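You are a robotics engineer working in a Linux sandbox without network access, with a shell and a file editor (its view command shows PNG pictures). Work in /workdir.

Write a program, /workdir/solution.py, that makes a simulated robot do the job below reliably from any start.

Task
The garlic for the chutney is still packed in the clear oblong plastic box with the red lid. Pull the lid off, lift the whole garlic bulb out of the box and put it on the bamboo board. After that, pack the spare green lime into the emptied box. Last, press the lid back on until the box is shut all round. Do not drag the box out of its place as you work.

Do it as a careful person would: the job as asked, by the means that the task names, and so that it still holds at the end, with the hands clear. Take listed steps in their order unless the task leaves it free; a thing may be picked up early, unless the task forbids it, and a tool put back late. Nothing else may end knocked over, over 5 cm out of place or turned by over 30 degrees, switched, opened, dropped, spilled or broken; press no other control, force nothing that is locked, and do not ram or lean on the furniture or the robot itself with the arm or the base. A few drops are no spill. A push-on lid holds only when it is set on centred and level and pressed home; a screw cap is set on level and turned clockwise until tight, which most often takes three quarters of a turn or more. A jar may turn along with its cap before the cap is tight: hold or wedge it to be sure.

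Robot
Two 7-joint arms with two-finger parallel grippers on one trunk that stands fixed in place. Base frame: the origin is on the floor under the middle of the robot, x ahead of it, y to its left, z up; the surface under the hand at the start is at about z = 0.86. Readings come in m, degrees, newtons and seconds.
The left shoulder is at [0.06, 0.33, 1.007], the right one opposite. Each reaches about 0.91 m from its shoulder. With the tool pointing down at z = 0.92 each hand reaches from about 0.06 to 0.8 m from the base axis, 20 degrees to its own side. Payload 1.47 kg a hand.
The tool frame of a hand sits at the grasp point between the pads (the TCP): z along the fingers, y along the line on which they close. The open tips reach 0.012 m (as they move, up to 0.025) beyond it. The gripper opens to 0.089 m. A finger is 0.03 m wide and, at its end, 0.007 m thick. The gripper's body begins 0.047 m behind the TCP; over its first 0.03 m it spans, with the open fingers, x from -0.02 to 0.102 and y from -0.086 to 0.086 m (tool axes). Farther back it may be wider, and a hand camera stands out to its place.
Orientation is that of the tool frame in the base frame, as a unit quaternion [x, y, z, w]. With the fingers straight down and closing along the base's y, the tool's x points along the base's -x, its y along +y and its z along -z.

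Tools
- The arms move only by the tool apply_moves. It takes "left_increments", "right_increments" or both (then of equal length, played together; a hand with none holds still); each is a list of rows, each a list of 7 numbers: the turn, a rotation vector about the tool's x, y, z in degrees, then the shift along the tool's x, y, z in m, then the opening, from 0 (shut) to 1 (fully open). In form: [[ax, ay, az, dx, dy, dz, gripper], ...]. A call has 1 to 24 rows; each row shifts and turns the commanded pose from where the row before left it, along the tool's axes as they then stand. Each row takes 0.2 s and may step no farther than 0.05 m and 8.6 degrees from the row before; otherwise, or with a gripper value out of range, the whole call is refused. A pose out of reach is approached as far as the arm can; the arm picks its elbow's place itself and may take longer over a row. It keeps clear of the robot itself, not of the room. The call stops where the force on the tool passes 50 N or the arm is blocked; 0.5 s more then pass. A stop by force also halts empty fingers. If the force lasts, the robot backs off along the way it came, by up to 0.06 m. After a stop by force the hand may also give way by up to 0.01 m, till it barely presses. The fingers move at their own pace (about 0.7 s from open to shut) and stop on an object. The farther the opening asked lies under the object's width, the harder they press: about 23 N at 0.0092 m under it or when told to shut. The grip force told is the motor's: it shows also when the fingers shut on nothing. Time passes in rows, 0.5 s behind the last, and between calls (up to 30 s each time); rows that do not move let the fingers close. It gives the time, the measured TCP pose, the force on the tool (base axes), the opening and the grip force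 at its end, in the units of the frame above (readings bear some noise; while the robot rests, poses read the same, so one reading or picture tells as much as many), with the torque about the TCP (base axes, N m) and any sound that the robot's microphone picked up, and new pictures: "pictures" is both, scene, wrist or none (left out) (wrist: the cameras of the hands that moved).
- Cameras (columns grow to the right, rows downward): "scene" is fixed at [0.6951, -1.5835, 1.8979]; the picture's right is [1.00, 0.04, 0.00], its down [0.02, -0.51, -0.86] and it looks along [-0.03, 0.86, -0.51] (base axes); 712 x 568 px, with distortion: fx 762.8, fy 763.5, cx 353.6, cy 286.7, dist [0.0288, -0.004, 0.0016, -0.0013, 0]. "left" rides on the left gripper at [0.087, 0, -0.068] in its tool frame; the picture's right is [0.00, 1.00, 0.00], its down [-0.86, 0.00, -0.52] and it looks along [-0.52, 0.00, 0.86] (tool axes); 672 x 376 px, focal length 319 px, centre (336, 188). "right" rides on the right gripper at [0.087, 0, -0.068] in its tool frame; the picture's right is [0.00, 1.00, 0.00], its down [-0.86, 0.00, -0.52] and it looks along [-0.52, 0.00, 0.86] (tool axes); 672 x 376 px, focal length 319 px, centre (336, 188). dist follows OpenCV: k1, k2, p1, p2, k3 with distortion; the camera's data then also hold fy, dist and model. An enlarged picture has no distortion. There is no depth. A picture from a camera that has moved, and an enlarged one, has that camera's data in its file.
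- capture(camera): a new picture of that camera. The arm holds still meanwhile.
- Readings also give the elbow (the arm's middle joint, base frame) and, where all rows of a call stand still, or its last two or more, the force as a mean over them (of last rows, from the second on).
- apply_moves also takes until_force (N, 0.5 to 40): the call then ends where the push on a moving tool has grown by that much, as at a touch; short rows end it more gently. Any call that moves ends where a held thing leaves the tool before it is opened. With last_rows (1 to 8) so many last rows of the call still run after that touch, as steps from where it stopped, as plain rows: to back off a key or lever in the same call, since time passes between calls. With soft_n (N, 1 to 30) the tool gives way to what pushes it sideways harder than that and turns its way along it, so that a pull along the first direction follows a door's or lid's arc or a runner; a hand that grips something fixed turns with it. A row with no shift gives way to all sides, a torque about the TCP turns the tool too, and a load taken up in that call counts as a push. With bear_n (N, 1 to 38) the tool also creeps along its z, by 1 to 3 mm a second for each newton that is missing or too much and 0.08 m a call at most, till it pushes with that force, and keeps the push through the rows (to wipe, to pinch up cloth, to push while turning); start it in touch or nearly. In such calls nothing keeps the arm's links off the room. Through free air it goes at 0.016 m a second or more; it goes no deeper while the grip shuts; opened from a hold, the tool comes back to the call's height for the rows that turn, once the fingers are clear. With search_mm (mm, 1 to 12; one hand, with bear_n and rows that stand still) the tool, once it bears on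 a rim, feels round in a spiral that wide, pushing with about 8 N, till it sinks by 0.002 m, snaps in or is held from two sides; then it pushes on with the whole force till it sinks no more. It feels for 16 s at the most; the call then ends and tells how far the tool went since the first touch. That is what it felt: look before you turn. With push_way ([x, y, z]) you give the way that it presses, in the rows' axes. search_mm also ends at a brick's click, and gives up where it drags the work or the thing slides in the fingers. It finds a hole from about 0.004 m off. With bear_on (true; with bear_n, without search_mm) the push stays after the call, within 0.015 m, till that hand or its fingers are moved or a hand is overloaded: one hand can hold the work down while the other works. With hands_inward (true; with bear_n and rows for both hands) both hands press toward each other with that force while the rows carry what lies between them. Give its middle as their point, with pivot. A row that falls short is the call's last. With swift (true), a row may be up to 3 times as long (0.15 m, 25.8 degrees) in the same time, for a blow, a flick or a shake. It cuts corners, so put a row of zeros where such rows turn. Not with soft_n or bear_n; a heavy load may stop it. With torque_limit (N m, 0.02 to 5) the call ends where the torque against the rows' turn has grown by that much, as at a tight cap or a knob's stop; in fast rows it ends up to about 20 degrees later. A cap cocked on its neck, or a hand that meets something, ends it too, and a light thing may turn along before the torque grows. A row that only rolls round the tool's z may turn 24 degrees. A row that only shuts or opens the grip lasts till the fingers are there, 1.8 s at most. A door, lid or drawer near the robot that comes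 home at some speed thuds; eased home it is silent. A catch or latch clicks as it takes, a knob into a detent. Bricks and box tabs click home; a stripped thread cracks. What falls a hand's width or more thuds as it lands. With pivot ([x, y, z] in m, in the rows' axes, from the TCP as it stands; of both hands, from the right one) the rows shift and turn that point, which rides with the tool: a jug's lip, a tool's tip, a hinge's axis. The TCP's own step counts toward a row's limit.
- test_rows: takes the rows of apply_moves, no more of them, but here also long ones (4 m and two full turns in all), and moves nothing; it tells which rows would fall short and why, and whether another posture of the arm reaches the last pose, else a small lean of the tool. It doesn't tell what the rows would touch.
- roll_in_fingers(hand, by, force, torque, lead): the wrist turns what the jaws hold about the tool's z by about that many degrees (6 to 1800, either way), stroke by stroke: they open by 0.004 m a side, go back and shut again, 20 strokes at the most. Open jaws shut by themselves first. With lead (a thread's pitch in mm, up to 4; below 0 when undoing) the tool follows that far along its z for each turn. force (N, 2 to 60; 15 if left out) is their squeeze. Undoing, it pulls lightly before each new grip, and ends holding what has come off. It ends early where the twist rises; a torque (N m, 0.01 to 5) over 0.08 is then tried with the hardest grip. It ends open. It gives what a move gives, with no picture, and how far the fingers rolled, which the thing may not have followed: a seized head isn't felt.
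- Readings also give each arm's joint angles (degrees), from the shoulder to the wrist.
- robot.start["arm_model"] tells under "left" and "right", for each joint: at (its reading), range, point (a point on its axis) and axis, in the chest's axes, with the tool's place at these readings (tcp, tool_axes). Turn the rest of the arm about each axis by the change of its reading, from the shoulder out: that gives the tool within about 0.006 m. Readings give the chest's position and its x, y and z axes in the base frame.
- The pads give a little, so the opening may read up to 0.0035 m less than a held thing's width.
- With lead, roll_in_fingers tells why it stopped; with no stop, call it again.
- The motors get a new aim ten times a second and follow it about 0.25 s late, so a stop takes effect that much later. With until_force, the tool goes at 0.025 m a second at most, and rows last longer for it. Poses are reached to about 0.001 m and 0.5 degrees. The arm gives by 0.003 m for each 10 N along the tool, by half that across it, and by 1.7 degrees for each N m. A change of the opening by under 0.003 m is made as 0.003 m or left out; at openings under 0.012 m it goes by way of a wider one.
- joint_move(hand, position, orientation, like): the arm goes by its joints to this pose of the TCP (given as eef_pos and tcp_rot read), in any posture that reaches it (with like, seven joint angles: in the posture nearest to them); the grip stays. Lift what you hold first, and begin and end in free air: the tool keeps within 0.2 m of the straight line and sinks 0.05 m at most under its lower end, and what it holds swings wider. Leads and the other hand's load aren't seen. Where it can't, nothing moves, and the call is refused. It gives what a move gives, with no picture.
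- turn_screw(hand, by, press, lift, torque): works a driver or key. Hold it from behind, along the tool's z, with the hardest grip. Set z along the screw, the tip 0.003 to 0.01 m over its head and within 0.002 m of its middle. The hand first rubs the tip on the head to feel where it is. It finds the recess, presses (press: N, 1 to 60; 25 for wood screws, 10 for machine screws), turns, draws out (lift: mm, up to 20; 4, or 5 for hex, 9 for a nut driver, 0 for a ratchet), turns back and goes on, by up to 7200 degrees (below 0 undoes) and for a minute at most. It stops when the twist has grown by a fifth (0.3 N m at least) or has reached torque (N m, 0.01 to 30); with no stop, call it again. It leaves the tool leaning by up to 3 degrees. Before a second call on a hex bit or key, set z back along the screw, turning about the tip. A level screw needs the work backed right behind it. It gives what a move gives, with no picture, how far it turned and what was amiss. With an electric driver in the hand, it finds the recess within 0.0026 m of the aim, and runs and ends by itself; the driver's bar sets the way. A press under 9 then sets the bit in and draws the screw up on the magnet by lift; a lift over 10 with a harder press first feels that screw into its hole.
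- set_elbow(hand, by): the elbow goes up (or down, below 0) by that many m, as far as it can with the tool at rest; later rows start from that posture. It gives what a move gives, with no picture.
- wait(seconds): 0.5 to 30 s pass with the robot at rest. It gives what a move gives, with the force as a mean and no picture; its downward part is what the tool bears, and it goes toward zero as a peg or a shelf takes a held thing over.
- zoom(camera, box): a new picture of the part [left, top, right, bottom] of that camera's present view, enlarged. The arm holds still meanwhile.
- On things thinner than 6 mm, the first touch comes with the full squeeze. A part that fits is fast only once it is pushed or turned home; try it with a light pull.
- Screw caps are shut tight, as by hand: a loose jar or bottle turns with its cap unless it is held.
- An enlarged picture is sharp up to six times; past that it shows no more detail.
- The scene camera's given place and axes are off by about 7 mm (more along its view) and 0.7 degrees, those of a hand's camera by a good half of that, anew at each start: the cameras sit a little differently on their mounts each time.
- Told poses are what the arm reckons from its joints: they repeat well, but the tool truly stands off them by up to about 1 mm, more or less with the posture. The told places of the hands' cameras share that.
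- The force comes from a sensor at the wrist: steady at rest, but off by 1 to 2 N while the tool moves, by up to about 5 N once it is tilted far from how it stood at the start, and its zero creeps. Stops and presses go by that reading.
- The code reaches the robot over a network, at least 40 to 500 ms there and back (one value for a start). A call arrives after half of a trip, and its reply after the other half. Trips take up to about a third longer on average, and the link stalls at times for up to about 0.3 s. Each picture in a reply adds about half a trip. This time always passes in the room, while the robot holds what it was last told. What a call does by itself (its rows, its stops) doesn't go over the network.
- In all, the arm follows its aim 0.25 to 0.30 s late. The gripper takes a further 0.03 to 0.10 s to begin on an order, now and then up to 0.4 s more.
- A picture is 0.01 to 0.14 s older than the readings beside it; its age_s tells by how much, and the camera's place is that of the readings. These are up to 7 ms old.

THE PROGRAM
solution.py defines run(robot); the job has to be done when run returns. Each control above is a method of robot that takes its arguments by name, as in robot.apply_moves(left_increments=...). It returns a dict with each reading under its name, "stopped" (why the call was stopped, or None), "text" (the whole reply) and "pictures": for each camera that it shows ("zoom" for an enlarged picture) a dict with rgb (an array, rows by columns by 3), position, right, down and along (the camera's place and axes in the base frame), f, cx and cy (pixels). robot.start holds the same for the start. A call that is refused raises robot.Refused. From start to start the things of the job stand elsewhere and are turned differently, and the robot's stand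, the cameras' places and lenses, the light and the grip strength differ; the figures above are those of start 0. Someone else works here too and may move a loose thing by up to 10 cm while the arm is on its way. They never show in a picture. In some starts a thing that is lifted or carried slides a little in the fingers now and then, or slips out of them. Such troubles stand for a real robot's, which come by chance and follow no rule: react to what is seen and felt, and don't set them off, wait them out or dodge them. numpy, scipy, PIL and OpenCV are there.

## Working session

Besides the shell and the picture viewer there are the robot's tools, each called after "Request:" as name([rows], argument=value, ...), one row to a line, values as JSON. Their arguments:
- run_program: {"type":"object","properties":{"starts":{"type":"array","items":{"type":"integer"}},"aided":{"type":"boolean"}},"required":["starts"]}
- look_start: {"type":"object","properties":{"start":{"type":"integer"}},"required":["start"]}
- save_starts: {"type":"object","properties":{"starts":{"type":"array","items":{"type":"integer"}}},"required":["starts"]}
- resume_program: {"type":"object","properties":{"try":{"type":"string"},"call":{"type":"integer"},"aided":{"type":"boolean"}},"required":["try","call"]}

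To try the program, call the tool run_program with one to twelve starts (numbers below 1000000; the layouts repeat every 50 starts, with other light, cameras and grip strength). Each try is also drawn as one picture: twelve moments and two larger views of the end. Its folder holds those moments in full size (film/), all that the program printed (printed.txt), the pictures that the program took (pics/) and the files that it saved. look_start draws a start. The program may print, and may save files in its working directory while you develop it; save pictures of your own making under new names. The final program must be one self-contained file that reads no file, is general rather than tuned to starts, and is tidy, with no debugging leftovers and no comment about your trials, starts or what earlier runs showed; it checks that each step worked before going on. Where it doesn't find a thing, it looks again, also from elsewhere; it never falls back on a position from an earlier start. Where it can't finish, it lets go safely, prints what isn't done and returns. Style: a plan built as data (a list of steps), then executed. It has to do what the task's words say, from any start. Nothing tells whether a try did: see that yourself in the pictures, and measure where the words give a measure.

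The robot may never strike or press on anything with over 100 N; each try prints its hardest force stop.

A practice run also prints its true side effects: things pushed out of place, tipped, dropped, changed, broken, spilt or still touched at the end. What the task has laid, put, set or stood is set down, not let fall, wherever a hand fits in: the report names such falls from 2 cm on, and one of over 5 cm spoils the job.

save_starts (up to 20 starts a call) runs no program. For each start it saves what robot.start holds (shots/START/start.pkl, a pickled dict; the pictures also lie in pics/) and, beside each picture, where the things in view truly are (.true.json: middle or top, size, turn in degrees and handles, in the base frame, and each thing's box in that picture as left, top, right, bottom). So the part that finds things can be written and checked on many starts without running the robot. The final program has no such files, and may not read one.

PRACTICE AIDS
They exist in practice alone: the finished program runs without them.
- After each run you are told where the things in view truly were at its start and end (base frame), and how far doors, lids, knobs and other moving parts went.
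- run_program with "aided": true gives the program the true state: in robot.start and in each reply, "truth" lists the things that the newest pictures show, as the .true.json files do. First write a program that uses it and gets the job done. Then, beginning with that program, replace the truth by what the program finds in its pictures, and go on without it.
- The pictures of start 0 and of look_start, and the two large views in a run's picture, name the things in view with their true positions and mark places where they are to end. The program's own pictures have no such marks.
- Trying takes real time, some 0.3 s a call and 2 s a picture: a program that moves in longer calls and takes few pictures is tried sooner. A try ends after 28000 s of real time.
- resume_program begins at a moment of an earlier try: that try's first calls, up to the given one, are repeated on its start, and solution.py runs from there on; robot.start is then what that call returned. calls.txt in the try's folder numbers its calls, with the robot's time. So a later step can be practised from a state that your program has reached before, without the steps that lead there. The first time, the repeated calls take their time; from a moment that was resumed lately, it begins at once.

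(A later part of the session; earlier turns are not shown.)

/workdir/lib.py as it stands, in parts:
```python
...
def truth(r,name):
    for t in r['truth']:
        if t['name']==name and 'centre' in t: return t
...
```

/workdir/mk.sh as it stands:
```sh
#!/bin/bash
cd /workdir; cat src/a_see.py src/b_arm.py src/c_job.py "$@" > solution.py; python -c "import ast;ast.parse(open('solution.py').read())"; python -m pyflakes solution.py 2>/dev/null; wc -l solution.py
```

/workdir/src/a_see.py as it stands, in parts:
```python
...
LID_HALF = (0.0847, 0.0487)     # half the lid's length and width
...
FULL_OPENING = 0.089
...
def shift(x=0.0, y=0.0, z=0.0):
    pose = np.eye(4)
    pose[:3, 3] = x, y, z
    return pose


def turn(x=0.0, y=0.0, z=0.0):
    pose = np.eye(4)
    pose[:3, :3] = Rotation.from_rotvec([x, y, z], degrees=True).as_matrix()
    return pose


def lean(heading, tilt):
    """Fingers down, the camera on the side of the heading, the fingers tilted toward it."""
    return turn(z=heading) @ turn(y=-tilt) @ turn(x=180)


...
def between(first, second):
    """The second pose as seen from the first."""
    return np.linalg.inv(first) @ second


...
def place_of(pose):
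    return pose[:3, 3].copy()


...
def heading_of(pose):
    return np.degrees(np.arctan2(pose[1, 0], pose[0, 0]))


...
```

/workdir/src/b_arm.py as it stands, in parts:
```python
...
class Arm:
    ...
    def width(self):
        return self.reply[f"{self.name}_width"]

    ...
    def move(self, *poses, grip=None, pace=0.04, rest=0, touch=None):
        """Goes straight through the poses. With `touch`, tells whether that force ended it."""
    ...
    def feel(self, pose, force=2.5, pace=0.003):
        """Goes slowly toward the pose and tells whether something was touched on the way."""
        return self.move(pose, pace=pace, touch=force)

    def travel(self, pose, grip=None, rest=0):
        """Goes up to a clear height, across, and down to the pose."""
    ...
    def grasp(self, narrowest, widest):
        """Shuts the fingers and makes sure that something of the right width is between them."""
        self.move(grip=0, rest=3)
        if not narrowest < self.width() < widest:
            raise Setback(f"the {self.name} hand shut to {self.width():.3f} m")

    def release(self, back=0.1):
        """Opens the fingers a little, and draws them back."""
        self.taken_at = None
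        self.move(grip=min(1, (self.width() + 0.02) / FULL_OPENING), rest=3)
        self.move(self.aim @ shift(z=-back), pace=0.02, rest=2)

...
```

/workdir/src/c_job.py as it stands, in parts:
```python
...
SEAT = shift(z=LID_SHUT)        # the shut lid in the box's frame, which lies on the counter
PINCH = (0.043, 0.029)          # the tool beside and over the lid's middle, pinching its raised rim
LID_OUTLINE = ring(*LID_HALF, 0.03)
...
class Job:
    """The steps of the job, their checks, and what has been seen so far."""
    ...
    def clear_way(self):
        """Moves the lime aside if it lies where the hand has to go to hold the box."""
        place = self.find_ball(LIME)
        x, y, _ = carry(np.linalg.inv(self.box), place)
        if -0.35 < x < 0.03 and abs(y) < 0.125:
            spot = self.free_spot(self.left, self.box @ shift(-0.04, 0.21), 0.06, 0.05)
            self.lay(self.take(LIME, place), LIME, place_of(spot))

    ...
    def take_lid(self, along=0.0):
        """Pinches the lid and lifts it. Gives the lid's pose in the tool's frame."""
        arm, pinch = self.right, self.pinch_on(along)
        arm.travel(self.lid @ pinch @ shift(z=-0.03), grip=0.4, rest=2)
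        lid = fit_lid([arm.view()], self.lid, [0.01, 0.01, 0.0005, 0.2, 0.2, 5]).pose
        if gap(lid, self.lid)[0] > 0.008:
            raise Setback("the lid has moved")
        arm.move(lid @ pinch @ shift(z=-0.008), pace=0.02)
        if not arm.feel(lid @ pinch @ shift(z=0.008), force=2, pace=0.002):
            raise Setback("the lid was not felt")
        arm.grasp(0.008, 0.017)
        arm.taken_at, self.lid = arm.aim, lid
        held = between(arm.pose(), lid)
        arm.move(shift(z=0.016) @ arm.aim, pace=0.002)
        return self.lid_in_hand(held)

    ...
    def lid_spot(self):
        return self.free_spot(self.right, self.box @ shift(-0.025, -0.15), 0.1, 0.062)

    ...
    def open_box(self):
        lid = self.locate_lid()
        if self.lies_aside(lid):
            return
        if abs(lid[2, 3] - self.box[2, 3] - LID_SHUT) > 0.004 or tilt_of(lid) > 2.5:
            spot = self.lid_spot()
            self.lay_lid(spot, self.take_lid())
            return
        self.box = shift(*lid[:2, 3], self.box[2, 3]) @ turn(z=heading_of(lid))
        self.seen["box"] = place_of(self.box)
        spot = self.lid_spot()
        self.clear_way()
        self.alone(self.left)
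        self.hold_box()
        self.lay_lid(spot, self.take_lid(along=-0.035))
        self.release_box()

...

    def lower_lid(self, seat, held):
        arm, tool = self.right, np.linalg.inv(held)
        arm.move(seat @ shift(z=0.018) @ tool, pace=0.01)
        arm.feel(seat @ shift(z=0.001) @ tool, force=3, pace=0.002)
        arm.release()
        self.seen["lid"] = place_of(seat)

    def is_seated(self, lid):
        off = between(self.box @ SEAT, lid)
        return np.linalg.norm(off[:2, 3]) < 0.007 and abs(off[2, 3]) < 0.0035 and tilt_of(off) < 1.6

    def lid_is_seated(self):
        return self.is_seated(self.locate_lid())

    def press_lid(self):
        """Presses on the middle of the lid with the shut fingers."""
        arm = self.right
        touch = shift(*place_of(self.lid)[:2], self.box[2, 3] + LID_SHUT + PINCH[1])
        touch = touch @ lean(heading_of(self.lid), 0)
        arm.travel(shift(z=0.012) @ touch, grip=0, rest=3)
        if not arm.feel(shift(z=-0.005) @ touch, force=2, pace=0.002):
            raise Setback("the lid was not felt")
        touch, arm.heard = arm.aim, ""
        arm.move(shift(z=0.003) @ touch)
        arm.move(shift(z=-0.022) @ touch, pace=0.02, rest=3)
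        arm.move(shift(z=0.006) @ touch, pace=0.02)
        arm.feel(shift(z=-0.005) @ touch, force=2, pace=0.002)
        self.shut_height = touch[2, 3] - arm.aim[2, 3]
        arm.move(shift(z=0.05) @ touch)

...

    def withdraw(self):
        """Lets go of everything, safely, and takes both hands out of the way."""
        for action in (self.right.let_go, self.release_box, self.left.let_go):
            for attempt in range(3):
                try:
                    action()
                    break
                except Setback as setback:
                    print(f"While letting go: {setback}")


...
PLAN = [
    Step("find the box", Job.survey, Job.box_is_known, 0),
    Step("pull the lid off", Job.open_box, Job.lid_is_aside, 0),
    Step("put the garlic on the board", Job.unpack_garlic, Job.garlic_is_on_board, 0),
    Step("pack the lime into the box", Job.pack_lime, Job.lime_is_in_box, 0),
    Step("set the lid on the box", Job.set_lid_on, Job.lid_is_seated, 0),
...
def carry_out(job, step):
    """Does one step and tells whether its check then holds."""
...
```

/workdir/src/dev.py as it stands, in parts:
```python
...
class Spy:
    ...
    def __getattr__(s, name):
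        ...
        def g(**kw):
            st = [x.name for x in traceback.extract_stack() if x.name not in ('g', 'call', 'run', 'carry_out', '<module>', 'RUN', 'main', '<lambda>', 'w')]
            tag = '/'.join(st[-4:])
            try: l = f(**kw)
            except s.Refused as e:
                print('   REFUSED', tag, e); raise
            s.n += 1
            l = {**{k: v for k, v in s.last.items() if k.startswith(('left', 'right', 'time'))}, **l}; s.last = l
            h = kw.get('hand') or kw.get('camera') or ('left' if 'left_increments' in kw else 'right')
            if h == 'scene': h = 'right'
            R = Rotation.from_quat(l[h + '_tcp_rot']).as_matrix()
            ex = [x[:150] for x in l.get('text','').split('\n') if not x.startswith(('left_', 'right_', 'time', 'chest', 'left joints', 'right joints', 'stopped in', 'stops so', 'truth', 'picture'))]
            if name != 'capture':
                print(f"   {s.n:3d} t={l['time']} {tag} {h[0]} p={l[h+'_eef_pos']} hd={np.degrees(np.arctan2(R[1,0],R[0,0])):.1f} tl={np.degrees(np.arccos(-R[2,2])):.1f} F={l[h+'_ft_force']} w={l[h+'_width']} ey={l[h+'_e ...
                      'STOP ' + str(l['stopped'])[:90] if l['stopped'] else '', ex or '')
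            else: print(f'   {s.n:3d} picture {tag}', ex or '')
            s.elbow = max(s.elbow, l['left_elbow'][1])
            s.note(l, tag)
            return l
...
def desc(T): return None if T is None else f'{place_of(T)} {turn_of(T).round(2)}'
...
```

View /workdir/runs/014_start1/film.png

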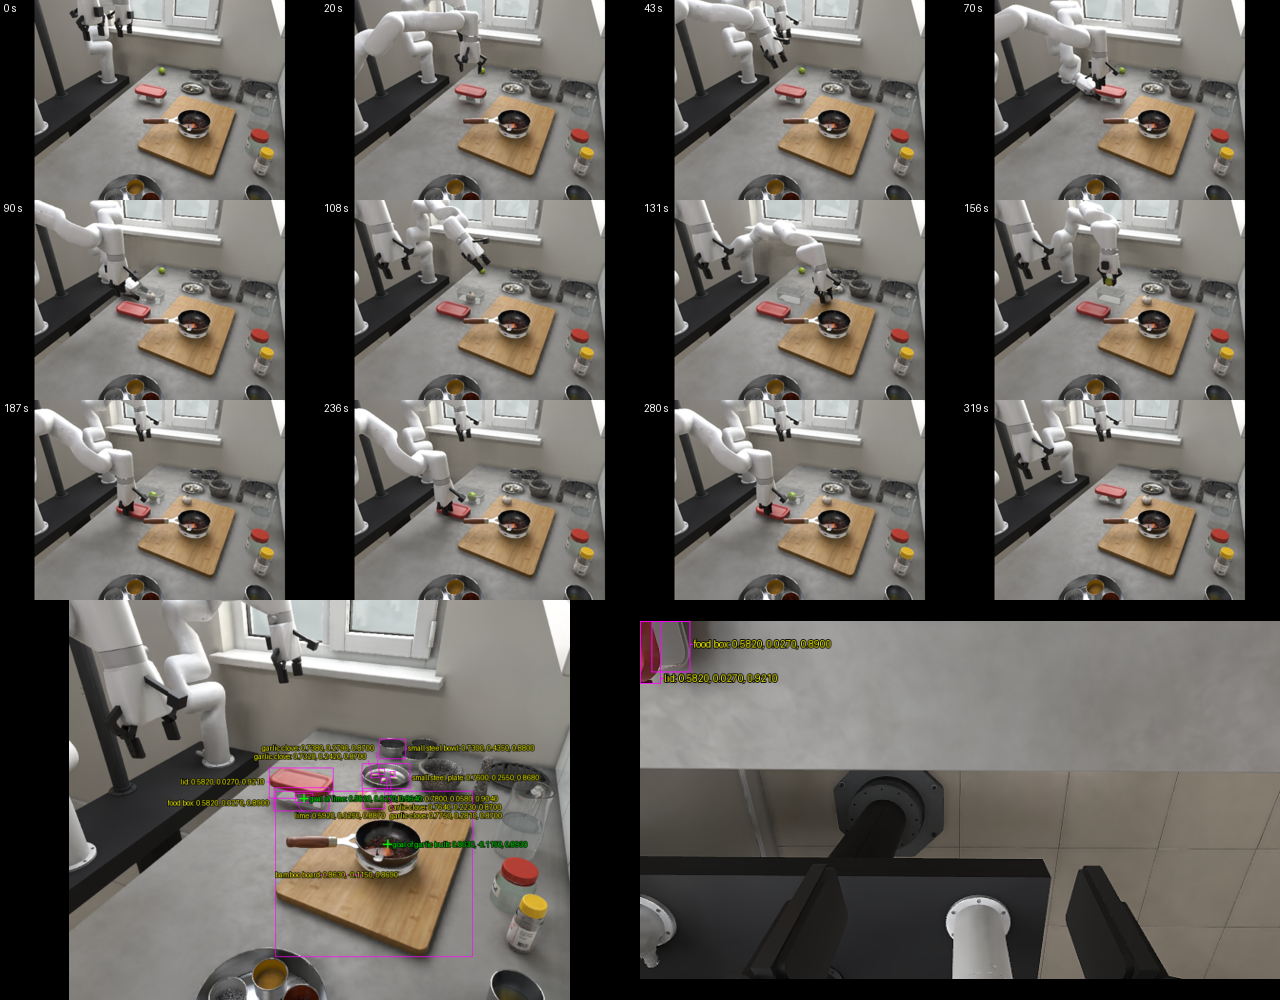

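```bash
cd /workdir && python - <<'E'
s=open('src/c_job.py').read()
a=s.index('    def lower_lid'); b=s.index('    def is_seated')
s=s[:a]+'''    def lower_lid(self, seat, held):
        """Hooks the lid's skirt over the rim on the pinched side, draws it snug, and levels it."""
        arm, side = self.right, np.sign(np.linalg.inv(held)[1, 3])
        hinge = shift(0, side * LID_HALF[1], -0.009)

        def hooked(x, y, z, slant):
            slanted = hinge @ turn(x=-5 * side * slant, y=-slant) @ np.linalg.inv(hinge)
            return seat @ shift(x, side * y, z) @ slanted @ np.linalg.inv(held)

        arm.move(hooked(-0.0017, 0.0027, 0.016, 1), pace=0.01)
        arm.feel(hooked(-0.0017, 0.0027, 0.006, 1), pace=0.002)
        arm.feel(hooked(0.001, -0.0014, 0.006, 1), pace=0.001)
        arm.feel(hooked(0.001, -0.0014, 0.005, 0.5), pace=0.001)
        arm.feel(hooked(0.001, -0.0012, 0.0035, 0), pace=0.001)
        arm.release()
        self.seen["lid"] = place_of(seat)

'''+s[b:]
a=s.index('    def press_lid'); b=s.index('    def withdraw')
s=s[:a]+'''    def press_lid(self):
        """Presses on the middle of the lid with the shut fingers, in one firm stroke."""
        arm = self.right
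        touch = shift(*self.lid[:2, 3], self.shut_height + PINCH[1]) @ lean(heading_of(self.lid), 0)
        arm.travel(shift(z=0.012) @ touch, grip=0, rest=3)
        arm.move(shift(z=0.004) @ touch)
        arm.move(shift(z=-0.021) @ touch, pace=0.02, rest=3)
        arm.move(shift(z=0.05) @ touch, pace=0.02)

    def box_is_shut(self):
        return self.lid_is_seated() and "snap" in self.right.heard

'''+s[b:]
s=s.replace("PINCH = (0.043, 0.029)","PINCH = (0.0415, 0.0285)")
s=s.replace('''        arm.grasp(0.008, 0.017)
''','''        arm.move(arm.aim @ shift(z=-0.0008))
        arm.grasp(0.008, 0.017)
''')
s=s.replace('''        self.seen["box"] = place_of(self.box)
        spot = self.lid_spot()
        self.clear_way()''','''        self.seen["box"], self.shut_height = place_of(self.box), self.shut_height or lid[2, 3]
        spot = self.lid_spot()
        self.clear_way()''')
open('src/c_job.py','w').write(s)
s=open('src/b_arm.py').read()
s=s.replace('''        self.move(grip=min(1, (self.width() + 0.02) / FULL_OPENING), rest=3)''','''        self.move(grip=min(1, (1.25 * self.width() + 0.007) / FULL_OPENING), rest=3)''')
open('src/b_arm.py','w').write(s)
s=open('src/dev.py').read()
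s=s.replace("'<lambda>', 'w')","'<lambda>', 'w', '_run_code', '_run_module_as_main', 'move')").replace("else: print(f'   {s.n:3d} picture {tag}', ex or '')","elif ex != ['taken']: print(f'   {s.n:3d} picture {tag}', ex or '')")
open('src/dev.py','w').write(s)
E
cat > src/x1.py <<'E'
def RUN(robot):
    job=Job(robot); rng=np.random.default_rng(int(abs(robot.start['left_eef_pos'][0])*1e4))
    for st in PLAN[:2]:
        for k in range(3):
            if carry_out(job,st): break
    low=Job.lower_lid
    for c in range(5):
        a=rng.uniform(0,2*np.pi); e=np.array([np.cos(a),np.sin(a)])*0.0012*(c>0); y=rng.choice([-.6,.6])*(c>0)
        Job.lower_lid=lambda s,seat,held: low(s,seat@shift(*e)@turn(z=y),held)
        ok=carry_out(job,PLAN[4]); print('RESULT seat',e*1000,y,ok,robot.truth['lid']['centre'],robot.truth['lid']['tilt'],desc(between(job.box@SEAT,job.lid)))
        if ok:
            job.right.heard=''
            ok=carry_out(job,PLAN[5]); print('RESULT press',ok,robot.truth['lid']['centre'],robot.truth['lid']['tilt'],round(job.lid[2,3]-job.shut_height,4))
        if c<4:
            for k in range(3):
                ok=carry_out(job,PLAN[1]); print('RESULT open',ok)
                if ok: break
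    job.withdraw()
E
./mk.sh src/dev.py src/x1.py
```

```text
1044 solution.py
```

Request:
run_program(starts=[1,3,19,22], aided=true)

```text
start 1: the program ran to its end; ended at 505 s after 300 calls; force stops 0; side effects: none; picture: runs/015_start1/film.png
truly, at the start (base frame, m): food box middle [0.58, 0.03, 0.89], turned 0.0 degrees; garlic bulb middle [0.579, 0.029, 0.89], turned -90.0 degrees; bamboo board middle [0.863, -0.115, 0.869], turned -94.0 degrees; lime middle [0.494, 0.385, 0.884]; food box top [0.58, 0.03, 0.864], turned 0.0 degrees; lid middle [0.58, 0.03, 0.919], turned 0.0 degrees
truly, at the end (base frame, m): food box middle [0.577, 0.019, 0.89], turned 4.0 degrees; garlic bulb middle [0.577, 0.017, 0.89], turned -86.0 degrees; bamboo board middle [0.863, -0.115, 0.869], turned -94.0 degrees; lime middle [0.494, 0.385, 0.884]; food box top [0.577, 0.019, 0.864], turned 4.0 degrees; lid middle [0.573, 0.018, 0.929], turned 3.0 degrees; garlic clove middle [0.732, 0.242, 0.87], turned -142.0 degrees; garlic clove middle [0.738, 0.279, 0.87], turned 126.0 degrees; small steel bowl middle [0.73, 0.435, 0.88], turned -90.0 degrees; small steel plate middle [0.76, 0.255, 0.868], turned -90.0 degrees; garlic clove middle [0.764, 0.223, 0.87], turned -90.0 degrees; garlic clove middle [0.775, 0.281, 0.87], turned 94.0 degrees
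truly, parts that move: top left counter drawer slides from 0 (shut) to 705 (open) mm: 0 at the start, 0 to 0 on the way, 0 at the end
.15]
   287 t=485.9 set_lid_on/travel r p=[0.5754, -0.0222, 0.9742] hd=1.3 tl=0.1 F=[-0.1, 0.2, -0.7] w=0.012 ey=-0.20  
      TRUE lid [0.549, -0.13, 0.894] -> [0.576, 0.021, 0.944] 1.0 0
      lid [0.5755 0.0183 0.9445] [-0.14 -0.14  1.64] [0.13]
   289 t=487.5 set_lid_on/lower_lid r p=[0.5718, -0.0283, 0.9659] hd=1.8 tl=4.9 F=[0.1, 0.2, -0.5] w=0.012 ey=-0.21  
      TRUE lid [0.576, 0.021, 0.944] -> [0.572, 0.017, 0.94] 2.0 5
   290 t=488.9 set_lid_on/lower_lid/feel r p=[0.5729, -0.0288, 0.9645] hd=1.8 tl=5.1 F=[-0.1, 0.0, 1.1] w=0.012 ey=-0.21 STOP stopped in row 3 (right hand): the force on the tool changed by as much as was asked; the  
      TRUE lid [0.572, 0.017, 0.94] -> [0.573, 0.016, 0.938] 2.0 5
   291 t=490.8 set_lid_on/lower_lid/feel r p=[0.5736, -0.0266, 0.9633] hd=1.4 tl=5.3 F=[0.8, -0.1, 1.0] w=0.012 ey=-0.21 STOP stopped in row 6 (right hand): the force on the tool changed by as much as was asked; the  
      TRUE lid [0.573, 0.016, 0.938] -> [0.574, 0.019, 0.938] 1.0 6
   292 t=492.3 set_lid_on/lower_lid/feel r p=[0.5731, -0.0269, 0.9631] hd=1.3 tl=4.9 F=[-0.1, -0.4, 1.3] w=0.012 ey=-0.21 STOP stopped in row 4 (right hand): the force on the tool changed by as much as was asked; the  
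   293 t=493.8 set_lid_on/lower_lid/feel r p=[0.5734, -0.0268, 0.9637] hd=1.2 tl=3.7 F=[0.0, -0.1, 1.6] w=0.012 ey=-0.21 STOP stopped in row 4 (right hand): the force on the tool changed by as much as was asked; the  
   294 t=495.4 set_lid_on/lower_lid/release r p=[0.573, -0.027, 0.9624] hd=1.7 tl=3.6 F=[0.3, -0.3, -0.5] w=0.0221 ey=-0.21  
      TRUE garlic bulb [0.576, 0.018, 0.89] -> [0.577, 0.017, 0.89] -86.0 3
      TRUE lid [0.574, 0.018, 0.938] -> [0.573, 0.018, 0.929] 3.0 7
   295 t=497.5 set_lid_on/lower_lid/release r p=[0.5726, -0.0331, 1.0623] hd=1.7 tl=3.6 F=[-0.2, -0.3, -0.3] w=0.0221 ey=-0.22  
   296 t=499.4 locate_lid/sight_lid/look_at/travel r p=[0.5146, 0.0183, 1.0702] hd=0.3 tl=27.1 F=[-0.2, -0.1, -0.3] w=0.0888 ey=-0.28  
   298 t=502.8 lid_is_seated/locate_lid/look_at/travel r p=[0.5738, 0.0082, 1.0527] hd=70.3 tl=4.7 F=[0.0, -0.2, -0.3] w=0.0888 ey=-0.21  
      lid [0.5727 0.0157 0.9293] [ 0.91 -7.4   3.29] [0.14, 0.11]
Not yet done: set the lid on the box (the check does not hold)
RESULT seat [-1.1947 -0.1121] 0.6 False [0.573, 0.018, 0.929] 7 [-0.0035 -0.0026  0.009 ] [ 0.82 -7.41  1.98]
   300 t=505.4 withdraw/let_go/park/swing r p=[0.4193, -0.2905, 1.13] hd=0.1 tl=10.0 F=[-0.1, -0.2, -0.2] w=0.0888 ey=-0.38  
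max elbow y 0.3781

start 3: the program ran to its end; ended at 486 s after 301 calls; force stops 0; side effects: none; picture: runs/015_start3/film.png
truly, at the start (base frame, m): food box middle [0.53, -0.02, 0.89], turned 0.0 degrees; garlic bulb middle [0.529, -0.021, 0.89], turned -90.0 degrees; bamboo board middle [0.813, -0.165, 0.869], turned -94.0 degrees; lime middle [0.586, 0.361, 0.884]; food box top [0.53, -0.02, 0.864], turned 0.0 degrees; lid middle [0.53, -0.02, 0.919], turned 0.0 degrees; garlic clove middle [0.682, 0.192, 0.87], turned -142.0 degrees; garlic clove middle [0.688, 0.229, 0.87], turned 126.0 degrees
truly, at the end (base frame, m): food box middle [0.534, -0.015, 0.89], turned 0.0 degrees; garlic bulb middle [0.533, -0.016, 0.89], turned -90.0 degrees; bamboo board middle [0.813, -0.165, 0.869], turned -94.0 degrees; lime middle [0.586, 0.361, 0.884]; lid middle [0.534, -0.087, 0.9], turned 0.0 degrees; small steel bowl middle [0.68, 0.385, 0.88], turned -90.0 degrees; garlic clove middle [0.688, 0.229, 0.87], turned 126.0 degrees; garlic clove middle [0.682, 0.192, 0.87], turned -142.0 degrees; small steel plate middle [0.71, 0.205, 0.868], turned -90.0 degrees; garlic clove middle [0.725, 0.231, 0.87], turned 94.0 degrees; garlic clove middle [0.714, 0.173, 0.87], turned -90.0 degrees; garlic clove middle [0.74, 0.199, 0.87], turned 2.0 degrees; small steel bowl middle [0.77, 0.33, 0.88], turned -90.0 degrees; tempering pan middle [0.762, -0.219, 0.917], turned -90.0 degrees
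_lid/look_at/travel r p=[0.4838, -0.086, 1.0552] hd=-0.1 tl=23.4 F=[0.2, 0.5, 0.1] w=0.0888 ey=-0.33  
   280 t=453.8 open_box/locate_lid/look_at/travel r p=[0.5314, -0.0879, 1.0341] hd=70.0 tl=5.0 F=[-0.2, 0.4, 0.2] w=0.0888 ey=-0.29  
      lid [ 0.534  -0.0857  0.9003] [43.48  0.01  0.18] [0.17, 0.1]
   282 t=457.1 lid_spot/free_spot/look_at/travel r p=[0.4694, -0.1626, 1.1067] hd=-0.1 tl=20.5 F=[0.0, 0.5, 0.1] w=0.0888 ey=-0.35  
   284 t=460.3 open_box/take_lid/travel r p=[0.5339, -0.1573, 0.9135] hd=0.5 tl=43.3 F=[0.9, -0.6, -2.1] w=0.036 ey=-0.31  
      fit_lid fails the lid is not in view 
Not yet done: pull the lid off (the lid is not in view)
   286 t=462.1 withdraw/let_go/release r p=[0.5339, -0.1573, 0.9137] hd=0.5 tl=43.3 F=[0.9, -0.5, -2.0] w=0.0517 ey=-0.31  
   287 t=463.8 withdraw/let_go/release r p=[0.5342, -0.1981, 0.9571] hd=0.3 tl=43.3 F=[1.0, -0.3, -2.2] w=0.0519 ey=-0.32  
   288 t=465.1 withdraw/let_go/park r p=[0.5337, -0.1979, 1.0395] hd=0.3 tl=43.2 F=[1.2, -0.5, -2.4] w=0.0517 ey=-0.33  
   289 t=467.0 withdraw/let_go/park/swing r p=[0.4197, -0.2902, 1.1298] hd=-0.1 tl=10.0 F=[-0.1, 0.4, 0.4] w=0.0517 ey=-0.38  
RESULT open False
   290 t=469.3 locate_lid/sight_lid/look_at/travel r p=[0.4849, -0.0851, 1.0549] hd=0.1 tl=23.2 F=[0.2, 0.4, 0.0] w=0.0888 ey=-0.33  
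   292 t=472.7 set_lid_on/locate_lid/look_at/travel r p=[0.5317, -0.0869, 1.0336] hd=70.3 tl=4.5 F=[-0.1, 0.1, 0.4] w=0.0888 ey=-0.29  
      lid [ 0.534  -0.0859  0.9001] [43.38  0.04  0.16] [0.18, 0.1]
   294 t=476.0 lid_spot/free_spot/look_at/travel r p=[0.4696, -0.1617, 1.1069] hd=0.2 tl=20.7 F=[0.2, 0.5, 0.2] w=0.0888 ey=-0.35  
   296 t=479.0 set_lid_on/take_lid/travel r p=[0.5346, -0.1562, 0.9144] hd=0.3 tl=43.1 F=[1.0, -0.4, -1.9] w=0.036 ey=-0.31  
      fit_lid fails the lid is not in view 
Not yet done: set the lid on the box (the lid is not in view)
   298 t=480.7 withdraw/let_go/release r p=[0.5347, -0.1564, 0.9142] hd=0.3 tl=43.1 F=[1.1, -0.4, -1.9] w=0.0519 ey=-0.31  
   299 t=482.4 withdraw/let_go/release r p=[0.5347, -0.1976, 0.9581] hd=0.3 tl=43.1 F=[0.9, -0.4, -2.2] w=0.0519 ey=-0.32  
   300 t=483.7 withdraw/let_go/park r p=[0.5347, -0.197, 1.0404] hd=0.3 tl=43.1 F=[1.0, -0.3, -2.0] w=0.0519 ey=-0.33  
   301 t=485.6 withdraw/let_go/park/swing r p=[0.4198, -0.2902, 1.1305] hd=0.1 tl=9.9 F=[0.4, 0.2, 0.1] w=0.0519 ey=-0.38  
RESULT seat [ 0.8237 -0.8727] -0.6 False [0.534, -0.087, 0.9] 44 [ 0.0021 -0.0736 -0.0196] [43.38  0.34  0.93]
max elbow y 0.3781

start 19: the program ran to its end; ended at 746 s after 371 calls; force stops 0; side effects: none; picture: runs/015_start19/film.png
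truly, at the start (base frame, m): food box middle [0.43, -0.02, 0.89], turned 0.0 degrees; garlic bulb middle [0.429, -0.021, 0.89], turned -90.0 degrees; bamboo board middle [0.713, -0.165, 0.869], turned -94.0 degrees; lime middle [0.407, 0.451, 0.884]; lid middle [0.43, -0.02, 0.919], turned 0.0 degrees; garlic clove middle [0.582, 0.192, 0.87], turned -142.0 degrees; garlic clove middle [0.588, 0.229, 0.87], turned 126.0 degrees; garlic clove middle [0.614, 0.173, 0.87], turned -90.0 degrees; small steel plate middle [0.61, 0.205, 0.868], turned -90.0 degrees; tempering pan middle [0.662, -0.219, 0.917], turned -90.0 degrees; garlic clove middle [0.625, 0.231, 0.87], turned 94.0 degrees; garlic clove middle [0.64, 0.199, 0.87], turned 2.0 degrees
truly, at the end (base frame, m): food box middle [0.44, -0.015, 0.89], turned -2.0 degrees; garlic bulb middle [0.439, -0.018, 0.89], turned -92.0 degrees; bamboo board middle [0.713, -0.165, 0.869], turned -94.0 degrees; lime middle [0.407, 0.451, 0.884]; food box top [0.44, -0.015, 0.864], turned -2.0 degrees; small steel bowl middle [0.58, 0.385, 0.88], turned -90.0 degrees; garlic clove middle [0.588, 0.229, 0.87], turned 126.0 degrees; garlic clove middle [0.582, 0.192, 0.87], turned -142.0 degrees; garlic clove middle [0.625, 0.231, 0.87], turned 94.0 degrees; small steel plate middle [0.61, 0.205, 0.868], turned -90.0 degrees; lid middle [0.441, -0.016, 0.924], turned -2.0 degrees; garlic clove middle [0.614, 0.173, 0.87], turned -90.0 degrees; garlic clove middle [0.64, 0.199, 0.87], turned 2.0 degrees; small steel bowl middle [0.67, 0.33, 0.88], turned -90.0 degrees; tempering pan middle [0.662, -0.219, 0.917], turned -90.0 degrees; steel spoon middle [0.727, -0.25, 0.93], turned -84.0 degrees
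 TRUE lid [0.41, -0.167, 0.894] -> [0.438, -0.017, 0.944] -2.0 1
      lid [ 0.4354 -0.0172  0.9449] [ 0.53 -0.02 -2.1 ] [0.14]
   360 t=724.3 set_lid_on/lower_lid r p=[0.4319, -0.066, 0.9649] hd=-2.1 tl=5.5 F=[0.9, 0.2, -0.3] w=0.0119 ey=-0.31  
      TRUE lid [0.438, -0.017, 0.944] -> [0.438, -0.021, 0.939] -2.0 6
   361 t=726.3 set_lid_on/lower_lid/feel r p=[0.4321, -0.0658, 0.9543] hd=-2.1 tl=5.5 F=[0.9, 0.2, -0.1] w=0.0119 ey=-0.31  
      TRUE lid [0.438, -0.021, 0.939] -> [0.438, -0.021, 0.928] -2.0 6
   362 t=728.3 set_lid_on/lower_lid/feel r p=[0.4344, -0.0615, 0.9543] hd=-2.0 tl=5.5 F=[0.6, 0.0, 0.0] w=0.0119 ey=-0.31  
      TRUE food box [0.439, -0.017, 0.89] -> [0.44, -0.016, 0.89] -2.0 0
      TRUE garlic bulb [0.438, -0.02, 0.89] -> [0.439, -0.019, 0.89] -92.0 3
      TRUE lid [0.438, -0.021, 0.928] -> [0.44, -0.017, 0.928] -2.0 6
   363 t=730.5 set_lid_on/lower_lid/feel r p=[0.4347, -0.0599, 0.9549] hd=-2.1 tl=3.8 F=[0.5, 0.2, -0.3] w=0.0119 ey=-0.31 STOP stopped in row 3 (right hand): the force on the tool changed by as much as was asked; the  
      TRUE garlic bulb [0.439, -0.019, 0.89] -> [0.439, -0.018, 0.892] -92.0 3
   364 t=732.2 set_lid_on/lower_lid/feel r p=[0.4347, -0.0599, 0.9531] hd=-2.2 tl=2.8 F=[0.5, 0.7, -0.2] w=0.0119 ey=-0.30 STOP stopped in row 3 (right hand): the force on the tool changed by as much as was asked; the  
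      TRUE garlic bulb [0.439, -0.018, 0.892] -> [0.439, -0.018, 0.89] -92.0 3
      TRUE lid [0.44, -0.016, 0.928] -> [0.44, -0.016, 0.926] -2.0 4
   365 t=734.0 set_lid_on/lower_lid/release r p=[0.435, -0.0598, 0.9535] hd=-2.1 tl=2.3 F=[0.7, 0.5, -0.1] w=0.0221 ey=-0.30  
      TRUE lid [0.44, -0.016, 0.926] -> [0.441, -0.016, 0.924] -2.0 4
   366 t=736.4 set_lid_on/lower_lid/release r p=[0.4342, -0.0638, 1.0535] hd=-2.1 tl=2.3 F=[0.4, 0.5, 0.1] w=0.0221 ey=-0.31  
   367 t=738.2 locate_lid/sight_lid/look_at/travel r p=[0.4131, -0.0167, 1.0816] hd=0.4 tl=13.9 F=[0.6, 0.4, 0.4] w=0.0887 ey=-0.32  
   369 t=742.1 lid_is_seated/locate_lid/look_at/travel r p=[0.4318, -0.0233, 1.0542] hd=70.1 tl=4.6 F=[0.6, 0.2, 0.1] w=0.0887 ey=-0.31  
      lid [ 0.4381 -0.0169  0.9252] [ 3.07  3.01 -2.24] [0.13, 0.13]
Not yet done: set the lid on the box (the check does not hold)
RESULT seat [1.1897 0.1567] -0.6 False [0.441, -0.016, 0.924] 4 [0.0025 0.0008 0.005 ] [ 3.02  3.05 -0.42]
   371 t=745.9 withdraw/let_go/park/swing r p=[0.4204, -0.29, 1.1298] hd=0.1 tl=10.1 F=[0.9, 0.4, 0.3] w=0.0887 ey=-0.38  
max elbow y 0.38

start 22: the program ran to its end; ended at 521 s after 298 calls; force stops 0; side effects: none; picture: runs/015_start22/film.png
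truly, at the start (base frame, m): food box middle [0.48, 0.03, 0.89], turned 0.0 degrees; garlic bulb middle [0.479, 0.029, 0.89], turned -90.0 degrees; bamboo board middle [0.763, -0.115, 0.869], turned -94.0 degrees; lime middle [0.493, 0.507, 0.884]; food box top [0.48, 0.03, 0.864], turned 0.0 degrees; lid middle [0.48, 0.03, 0.919], turned 0.0 degrees
truly, at the end (base frame, m): food box middle [0.486, 0.03, 0.89], turned 2.0 degrees; garlic bulb middle [0.486, 0.028, 0.89], turned -88.0 degrees; bamboo board middle [0.763, -0.115, 0.869], turned -94.0 degrees; lime middle [0.493, 0.507, 0.884]; food box top [0.486, 0.03, 0.864], turned 2.0 degrees; lid middle [0.482, 0.021, 0.933], turned 0.0 degrees; garlic clove middle [0.632, 0.242, 0.87], turned -142.0 degrees; garlic clove middle [0.638, 0.279, 0.87], turned 126.0 degrees; small steel plate middle [0.66, 0.255, 0.868], turned -90.0 degrees; small steel bowl middle [0.63, 0.435, 0.88], turned -90.0 degrees; garlic clove middle [0.664, 0.223, 0.87], turned -90.0 degrees; garlic clove middle [0.675, 0.281, 0.87], turned 94.0 degrees; garlic clove middle [0.69, 0.249, 0.87], turned 2.0 degrees; small steel bowl middle [0.72, 0.38, 0.88], turned -90.0 degrees; tempering pan middle [0.712, -0.169, 0.917], turned -90.0 degrees; steel spoon middle [0.777, -0.2, 0.93], turned -84.0 degrees
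truly, parts that move: top left counter drawer slides from 0 (shut) to 705 (open) mm: 0 at the start, 0 to 0 on the way, 0 at the end
/take_lid r p=[0.4572, -0.1549, 0.9251] hd=-0.3 tl=0.3 F=[0.1, 0.6, -0.9] w=0.012 ey=-0.32  
      TRUE lid [0.457, -0.112, 0.878] -> [0.457, -0.112, 0.895] 0.0 0
      lid [ 0.4574 -0.1106  0.8962] [-0.98  0.02 -0.15] [0.14]
   285 t=501.6 set_lid_on/travel r p=[0.4867, -0.0137, 0.9734] hd=0.8 tl=0.9 F=[0.2, 0.4, -0.6] w=0.012 ey=-0.27  
      TRUE lid [0.457, -0.112, 0.895] -> [0.485, 0.029, 0.944] 1.0 1
      lid [0.4856 0.0315 0.9458] [-0.57 -0.23  0.65] [0.18]
   287 t=503.3 set_lid_on/lower_lid r p=[0.4841, -0.0214, 0.9644] hd=0.8 tl=6.7 F=[0.1, 0.6, -0.4] w=0.012 ey=-0.28  
      TRUE lid [0.485, 0.029, 0.944] -> [0.483, 0.024, 0.939] 1.0 7
   288 t=504.6 set_lid_on/lower_lid/feel r p=[0.4852, -0.0215, 0.9639] hd=0.9 tl=6.7 F=[-0.1, 0.5, 0.7] w=0.012 ey=-0.28 STOP stopped in row 3 (right hand): the force on the tool changed by as much as was asked; the  
   289 t=506.2 set_lid_on/lower_lid/feel r p=[0.4847, -0.0207, 0.9636] hd=0.6 tl=6.7 F=[0.2, 0.4, 1.0] w=0.012 ey=-0.28 STOP stopped in row 4 (right hand): the force on the tool changed by as much as was asked; the  
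   290 t=507.6 set_lid_on/lower_lid/feel r p=[0.4851, -0.0206, 0.9637] hd=0.6 tl=6.1 F=[0.3, 0.4, 1.0] w=0.012 ey=-0.28 STOP stopped in row 3 (right hand): the force on the tool changed by as much as was asked; the  
   291 t=509.2 set_lid_on/lower_lid/feel r p=[0.4845, -0.0205, 0.9636] hd=0.5 tl=5.6 F=[0.1, 0.4, 1.1] w=0.012 ey=-0.28 STOP stopped in row 4 (right hand): the force on the tool changed by as much as was asked; the  
   292 t=510.8 set_lid_on/lower_lid/release r p=[0.4842, -0.0206, 0.9629] hd=0.4 tl=5.4 F=[0.4, 0.4, -0.5] w=0.022 ey=-0.28  
      TRUE lid [0.484, 0.025, 0.939] -> [0.482, 0.021, 0.933] 0.0 14
   293 t=513.1 set_lid_on/lower_lid/release r p=[0.4838, -0.03, 1.0629] hd=0.4 tl=5.4 F=[0.4, 0.5, -0.3] w=0.022 ey=-0.29  
   294 t=514.9 locate_lid/sight_lid/look_at/travel r p=[0.4507, 0.0309, 1.0781] hd=0.3 tl=18.1 F=[0.2, 0.4, -0.2] w=0.0888 ey=-0.29  
   296 t=518.2 lid_is_seated/locate_lid/look_at/travel r p=[0.4803, 0.0164, 1.0535] hd=70.1 tl=4.6 F=[0.0, 0.7, -0.4] w=0.0888 ey=-0.27  
      lid [0.4832 0.0232 0.9329] [12.08 -5.94  1.  ] [0.11, 0.13]
Not yet done: set the lid on the box (the check does not hold)
RESULT seat [-0.467  -1.1054] -0.6 False [0.482, 0.021, 0.933] 14 [-0.0036 -0.0084  0.0124] [12.03 -6.05 -0.06]
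   298 t=520.7 withdraw/let_go/park/swing r p=[0.4198, -0.2906, 1.1299] hd=0.0 tl=9.9 F=[0.3, 1.0, -0.4] w=0.0888 ey=-0.38  
max elbow y 0.401
```

```bash
cd /workdir; for d in runs/015_*; do echo $d; grep -E "RESULT|Not yet|Trace|Error|While" $d/printed.txt | cut -c1-170; done
```

```text
runs/015_start1
RESULT seat [ 0. -0.] 0.0 True [0.581, 0.03, 0.921] 0 [ 0.0006 -0.0007  0.0011] [ 0.39 -0.05  1.49]
RESULT press True [0.581, 0.03, 0.919] 0 0.0001
RESULT open True
Not yet done: set the lid on the box (the check does not hold)
RESULT seat [ 1.0058 -0.6545] -0.6 False [0.583, 0.03, 0.925] 7 [ 0.0021 -0.0005  0.0056] [ 6.83  1.23 -0.57]
RESULT open True
Not yet done: set the lid on the box (the check does not hold)
RESULT seat [ 0.6652 -0.9988] -0.6 False [0.585, 0.031, 0.926] 9 [0.0018 0.0027 0.0059] [-9.93 -0.28  2.17]
RESULT open True
Not yet done: set the lid on the box (the check does not hold)
RESULT seat [-1.1554  0.3242] -0.6 False [0.572, 0.016, 0.93] 10 [-0.0032 -0.006   0.0107] [ 6.79 -7.33 -0.15]
RESULT open True
Not yet done: set the lid on the box (the check does not hold)
RESULT seat [-1.1947 -0.1121] 0.6 False [0.573, 0.018, 0.929] 7 [-0.0035 -0.0026  0.009 ] [ 0.82 -7.41  1.98]
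runs/015_start19
RESULT seat [-0.  0.] -0.0 True [0.432, -0.021, 0.921] 0 [ 0.0011 -0.0003  0.0015] [ 0.18  0.21 -0.13]
RESULT press True [0.432, -0.021, 0.919] 0 -0.0004
RESULT open True
Not yet done: set the lid on the box (the check does not hold)
RESULT seat [ 0.9655 -0.7127] 0.6 False [0.434, -0.021, 0.924] 4 [ 0.0022 -0.0002  0.0051] [ 3.11  2.97 -0.12]
Not yet done: pull the lid off (the load slipped out of the right hand)
RESULT open False
RESULT open True
RESULT seat [ 0.9218 -0.7683] 0.6 True [0.437, -0.017, 0.921] 0 [0.0021 0.0015 0.0015] [-0.01  0.23  0.06]
Not yet done: press the lid home (the check does not hold)
RESULT press False [0.437, -0.017, 0.921] 0 0.0011
RESULT open True
RESULT seat [0.9189 0.7718] -0.6 True [0.439, -0.017, 0.921] 0 [0.0023 0.0008 0.0018] [ 0.33  0.12 -0.53]
RESULT press True [0.438, -0.017, 0.919] 0 -0.0
RESULT open True
Not yet done: set the lid on the box (the check does not hold)
RESULT seat [1.1897 0.1567] -0.6 False [0.441, -0.016, 0.924] 4 [0.0025 0.0008 0.005 ] [ 3.02  3.05 -0.42]
runs/015_start22
Not yet done: set the lid on the box (the load slipped out of the right hand)
RESULT seat [0. 0.] -0.0 False [0.464, -0.136, 0.878] 0 [-0.0225 -0.1486 -0.0413] [0.25 0.08 0.01]
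RESULT open True
RESULT seat [ 0.9747 -0.7   ] 0.6 True [0.482, 0.031, 0.921] 0 [0.002  0.0015 0.0007] [0.06 0.24 0.37]
Not yet done: press the lid home (the check does not hold)
RESULT press False [0.482, 0.031, 0.921] 0 0.0012
RESULT open True
RESULT seat [1.1913 0.1445] -0.6 True [0.485, 0.032, 0.921] 0 [0.0033 0.0013 0.0009] [ 0.17  0.32 -0.43]
RESULT press True [0.485, 0.032, 0.919] 0 0.0002
RESULT open True
Not yet done: set the lid on the box (the check does not hold)
RESULT seat [-1.1523 -0.335 ] 0.6 False [0.481, 0.026, 0.93] 10 [-0.0035 -0.0056  0.0103] [ 7.24 -6.96  1.99]
RESULT open True
Not yet done: set the lid on the box (the check does not hold)
RESULT seat [-0.467  -1.1054] -0.6 False [0.482, 0.021, 0.933] 14 [-0.0036 -0.0084  0.0124] [12.03 -6.05 -0.06]
runs/015_start3
Not yet done: pull the lid off (the load slipped out of the right hand)
Not yet done: set the lid on the box (the check does not hold)
RESULT seat [0. 0.] 0.0 False [0.528, -0.021, 0.93] 10 [-0.0023 -0.0027  0.0124] [ 7.22 -7.18  0.64]
Not yet done: pull the lid off (the load slipped out of the right hand)
RESULT open False
RESULT open True
Not yet done: set the lid on the box (the load slipped out of the right hand)
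RESULT seat [-1.0108 -0.6468] 0.6 False [0.495, -0.136, 0.878] 0 [-0.0429 -0.1308 -0.0397] [ 0.53 -0.05 -5.69]
RESULT open True
RESULT seat [1.0886 0.5049] -0.6 True [0.534, -0.013, 0.921] 0 [0.0024 0.0021 0.0026] [ 0.35  0.13 -0.2 ]
Not yet done: press the lid home (the check does not hold)
RESULT press False [0.534, -0.014, 0.921] 0 0.0013
RESULT open True
Not yet done: set the lid on the box (the load slipped out of the right hand)
RESULT seat [-0.4756 -1.1017] 0.6 False [0.534, -0.087, 0.9] 44 [-0.0218 -0.1477 -0.0396] [ 0.35  0.04 -0.1 ]
Not yet done: pull the lid off (the lid is not in view)
RESULT open False
Not yet done: pull the lid off (the lid is not in view)
RESULT open False
Not yet done: pull the lid off (the lid is not in view)
RESULT open False
Not yet done: set the lid on the box (the lid is not in view)
RESULT seat [ 0.8237 -0.8727] -0.6 False [0.534, -0.087, 0.9] 44 [ 0.0021 -0.0736 -0.0196] [43.38  0.34  0.93]
```

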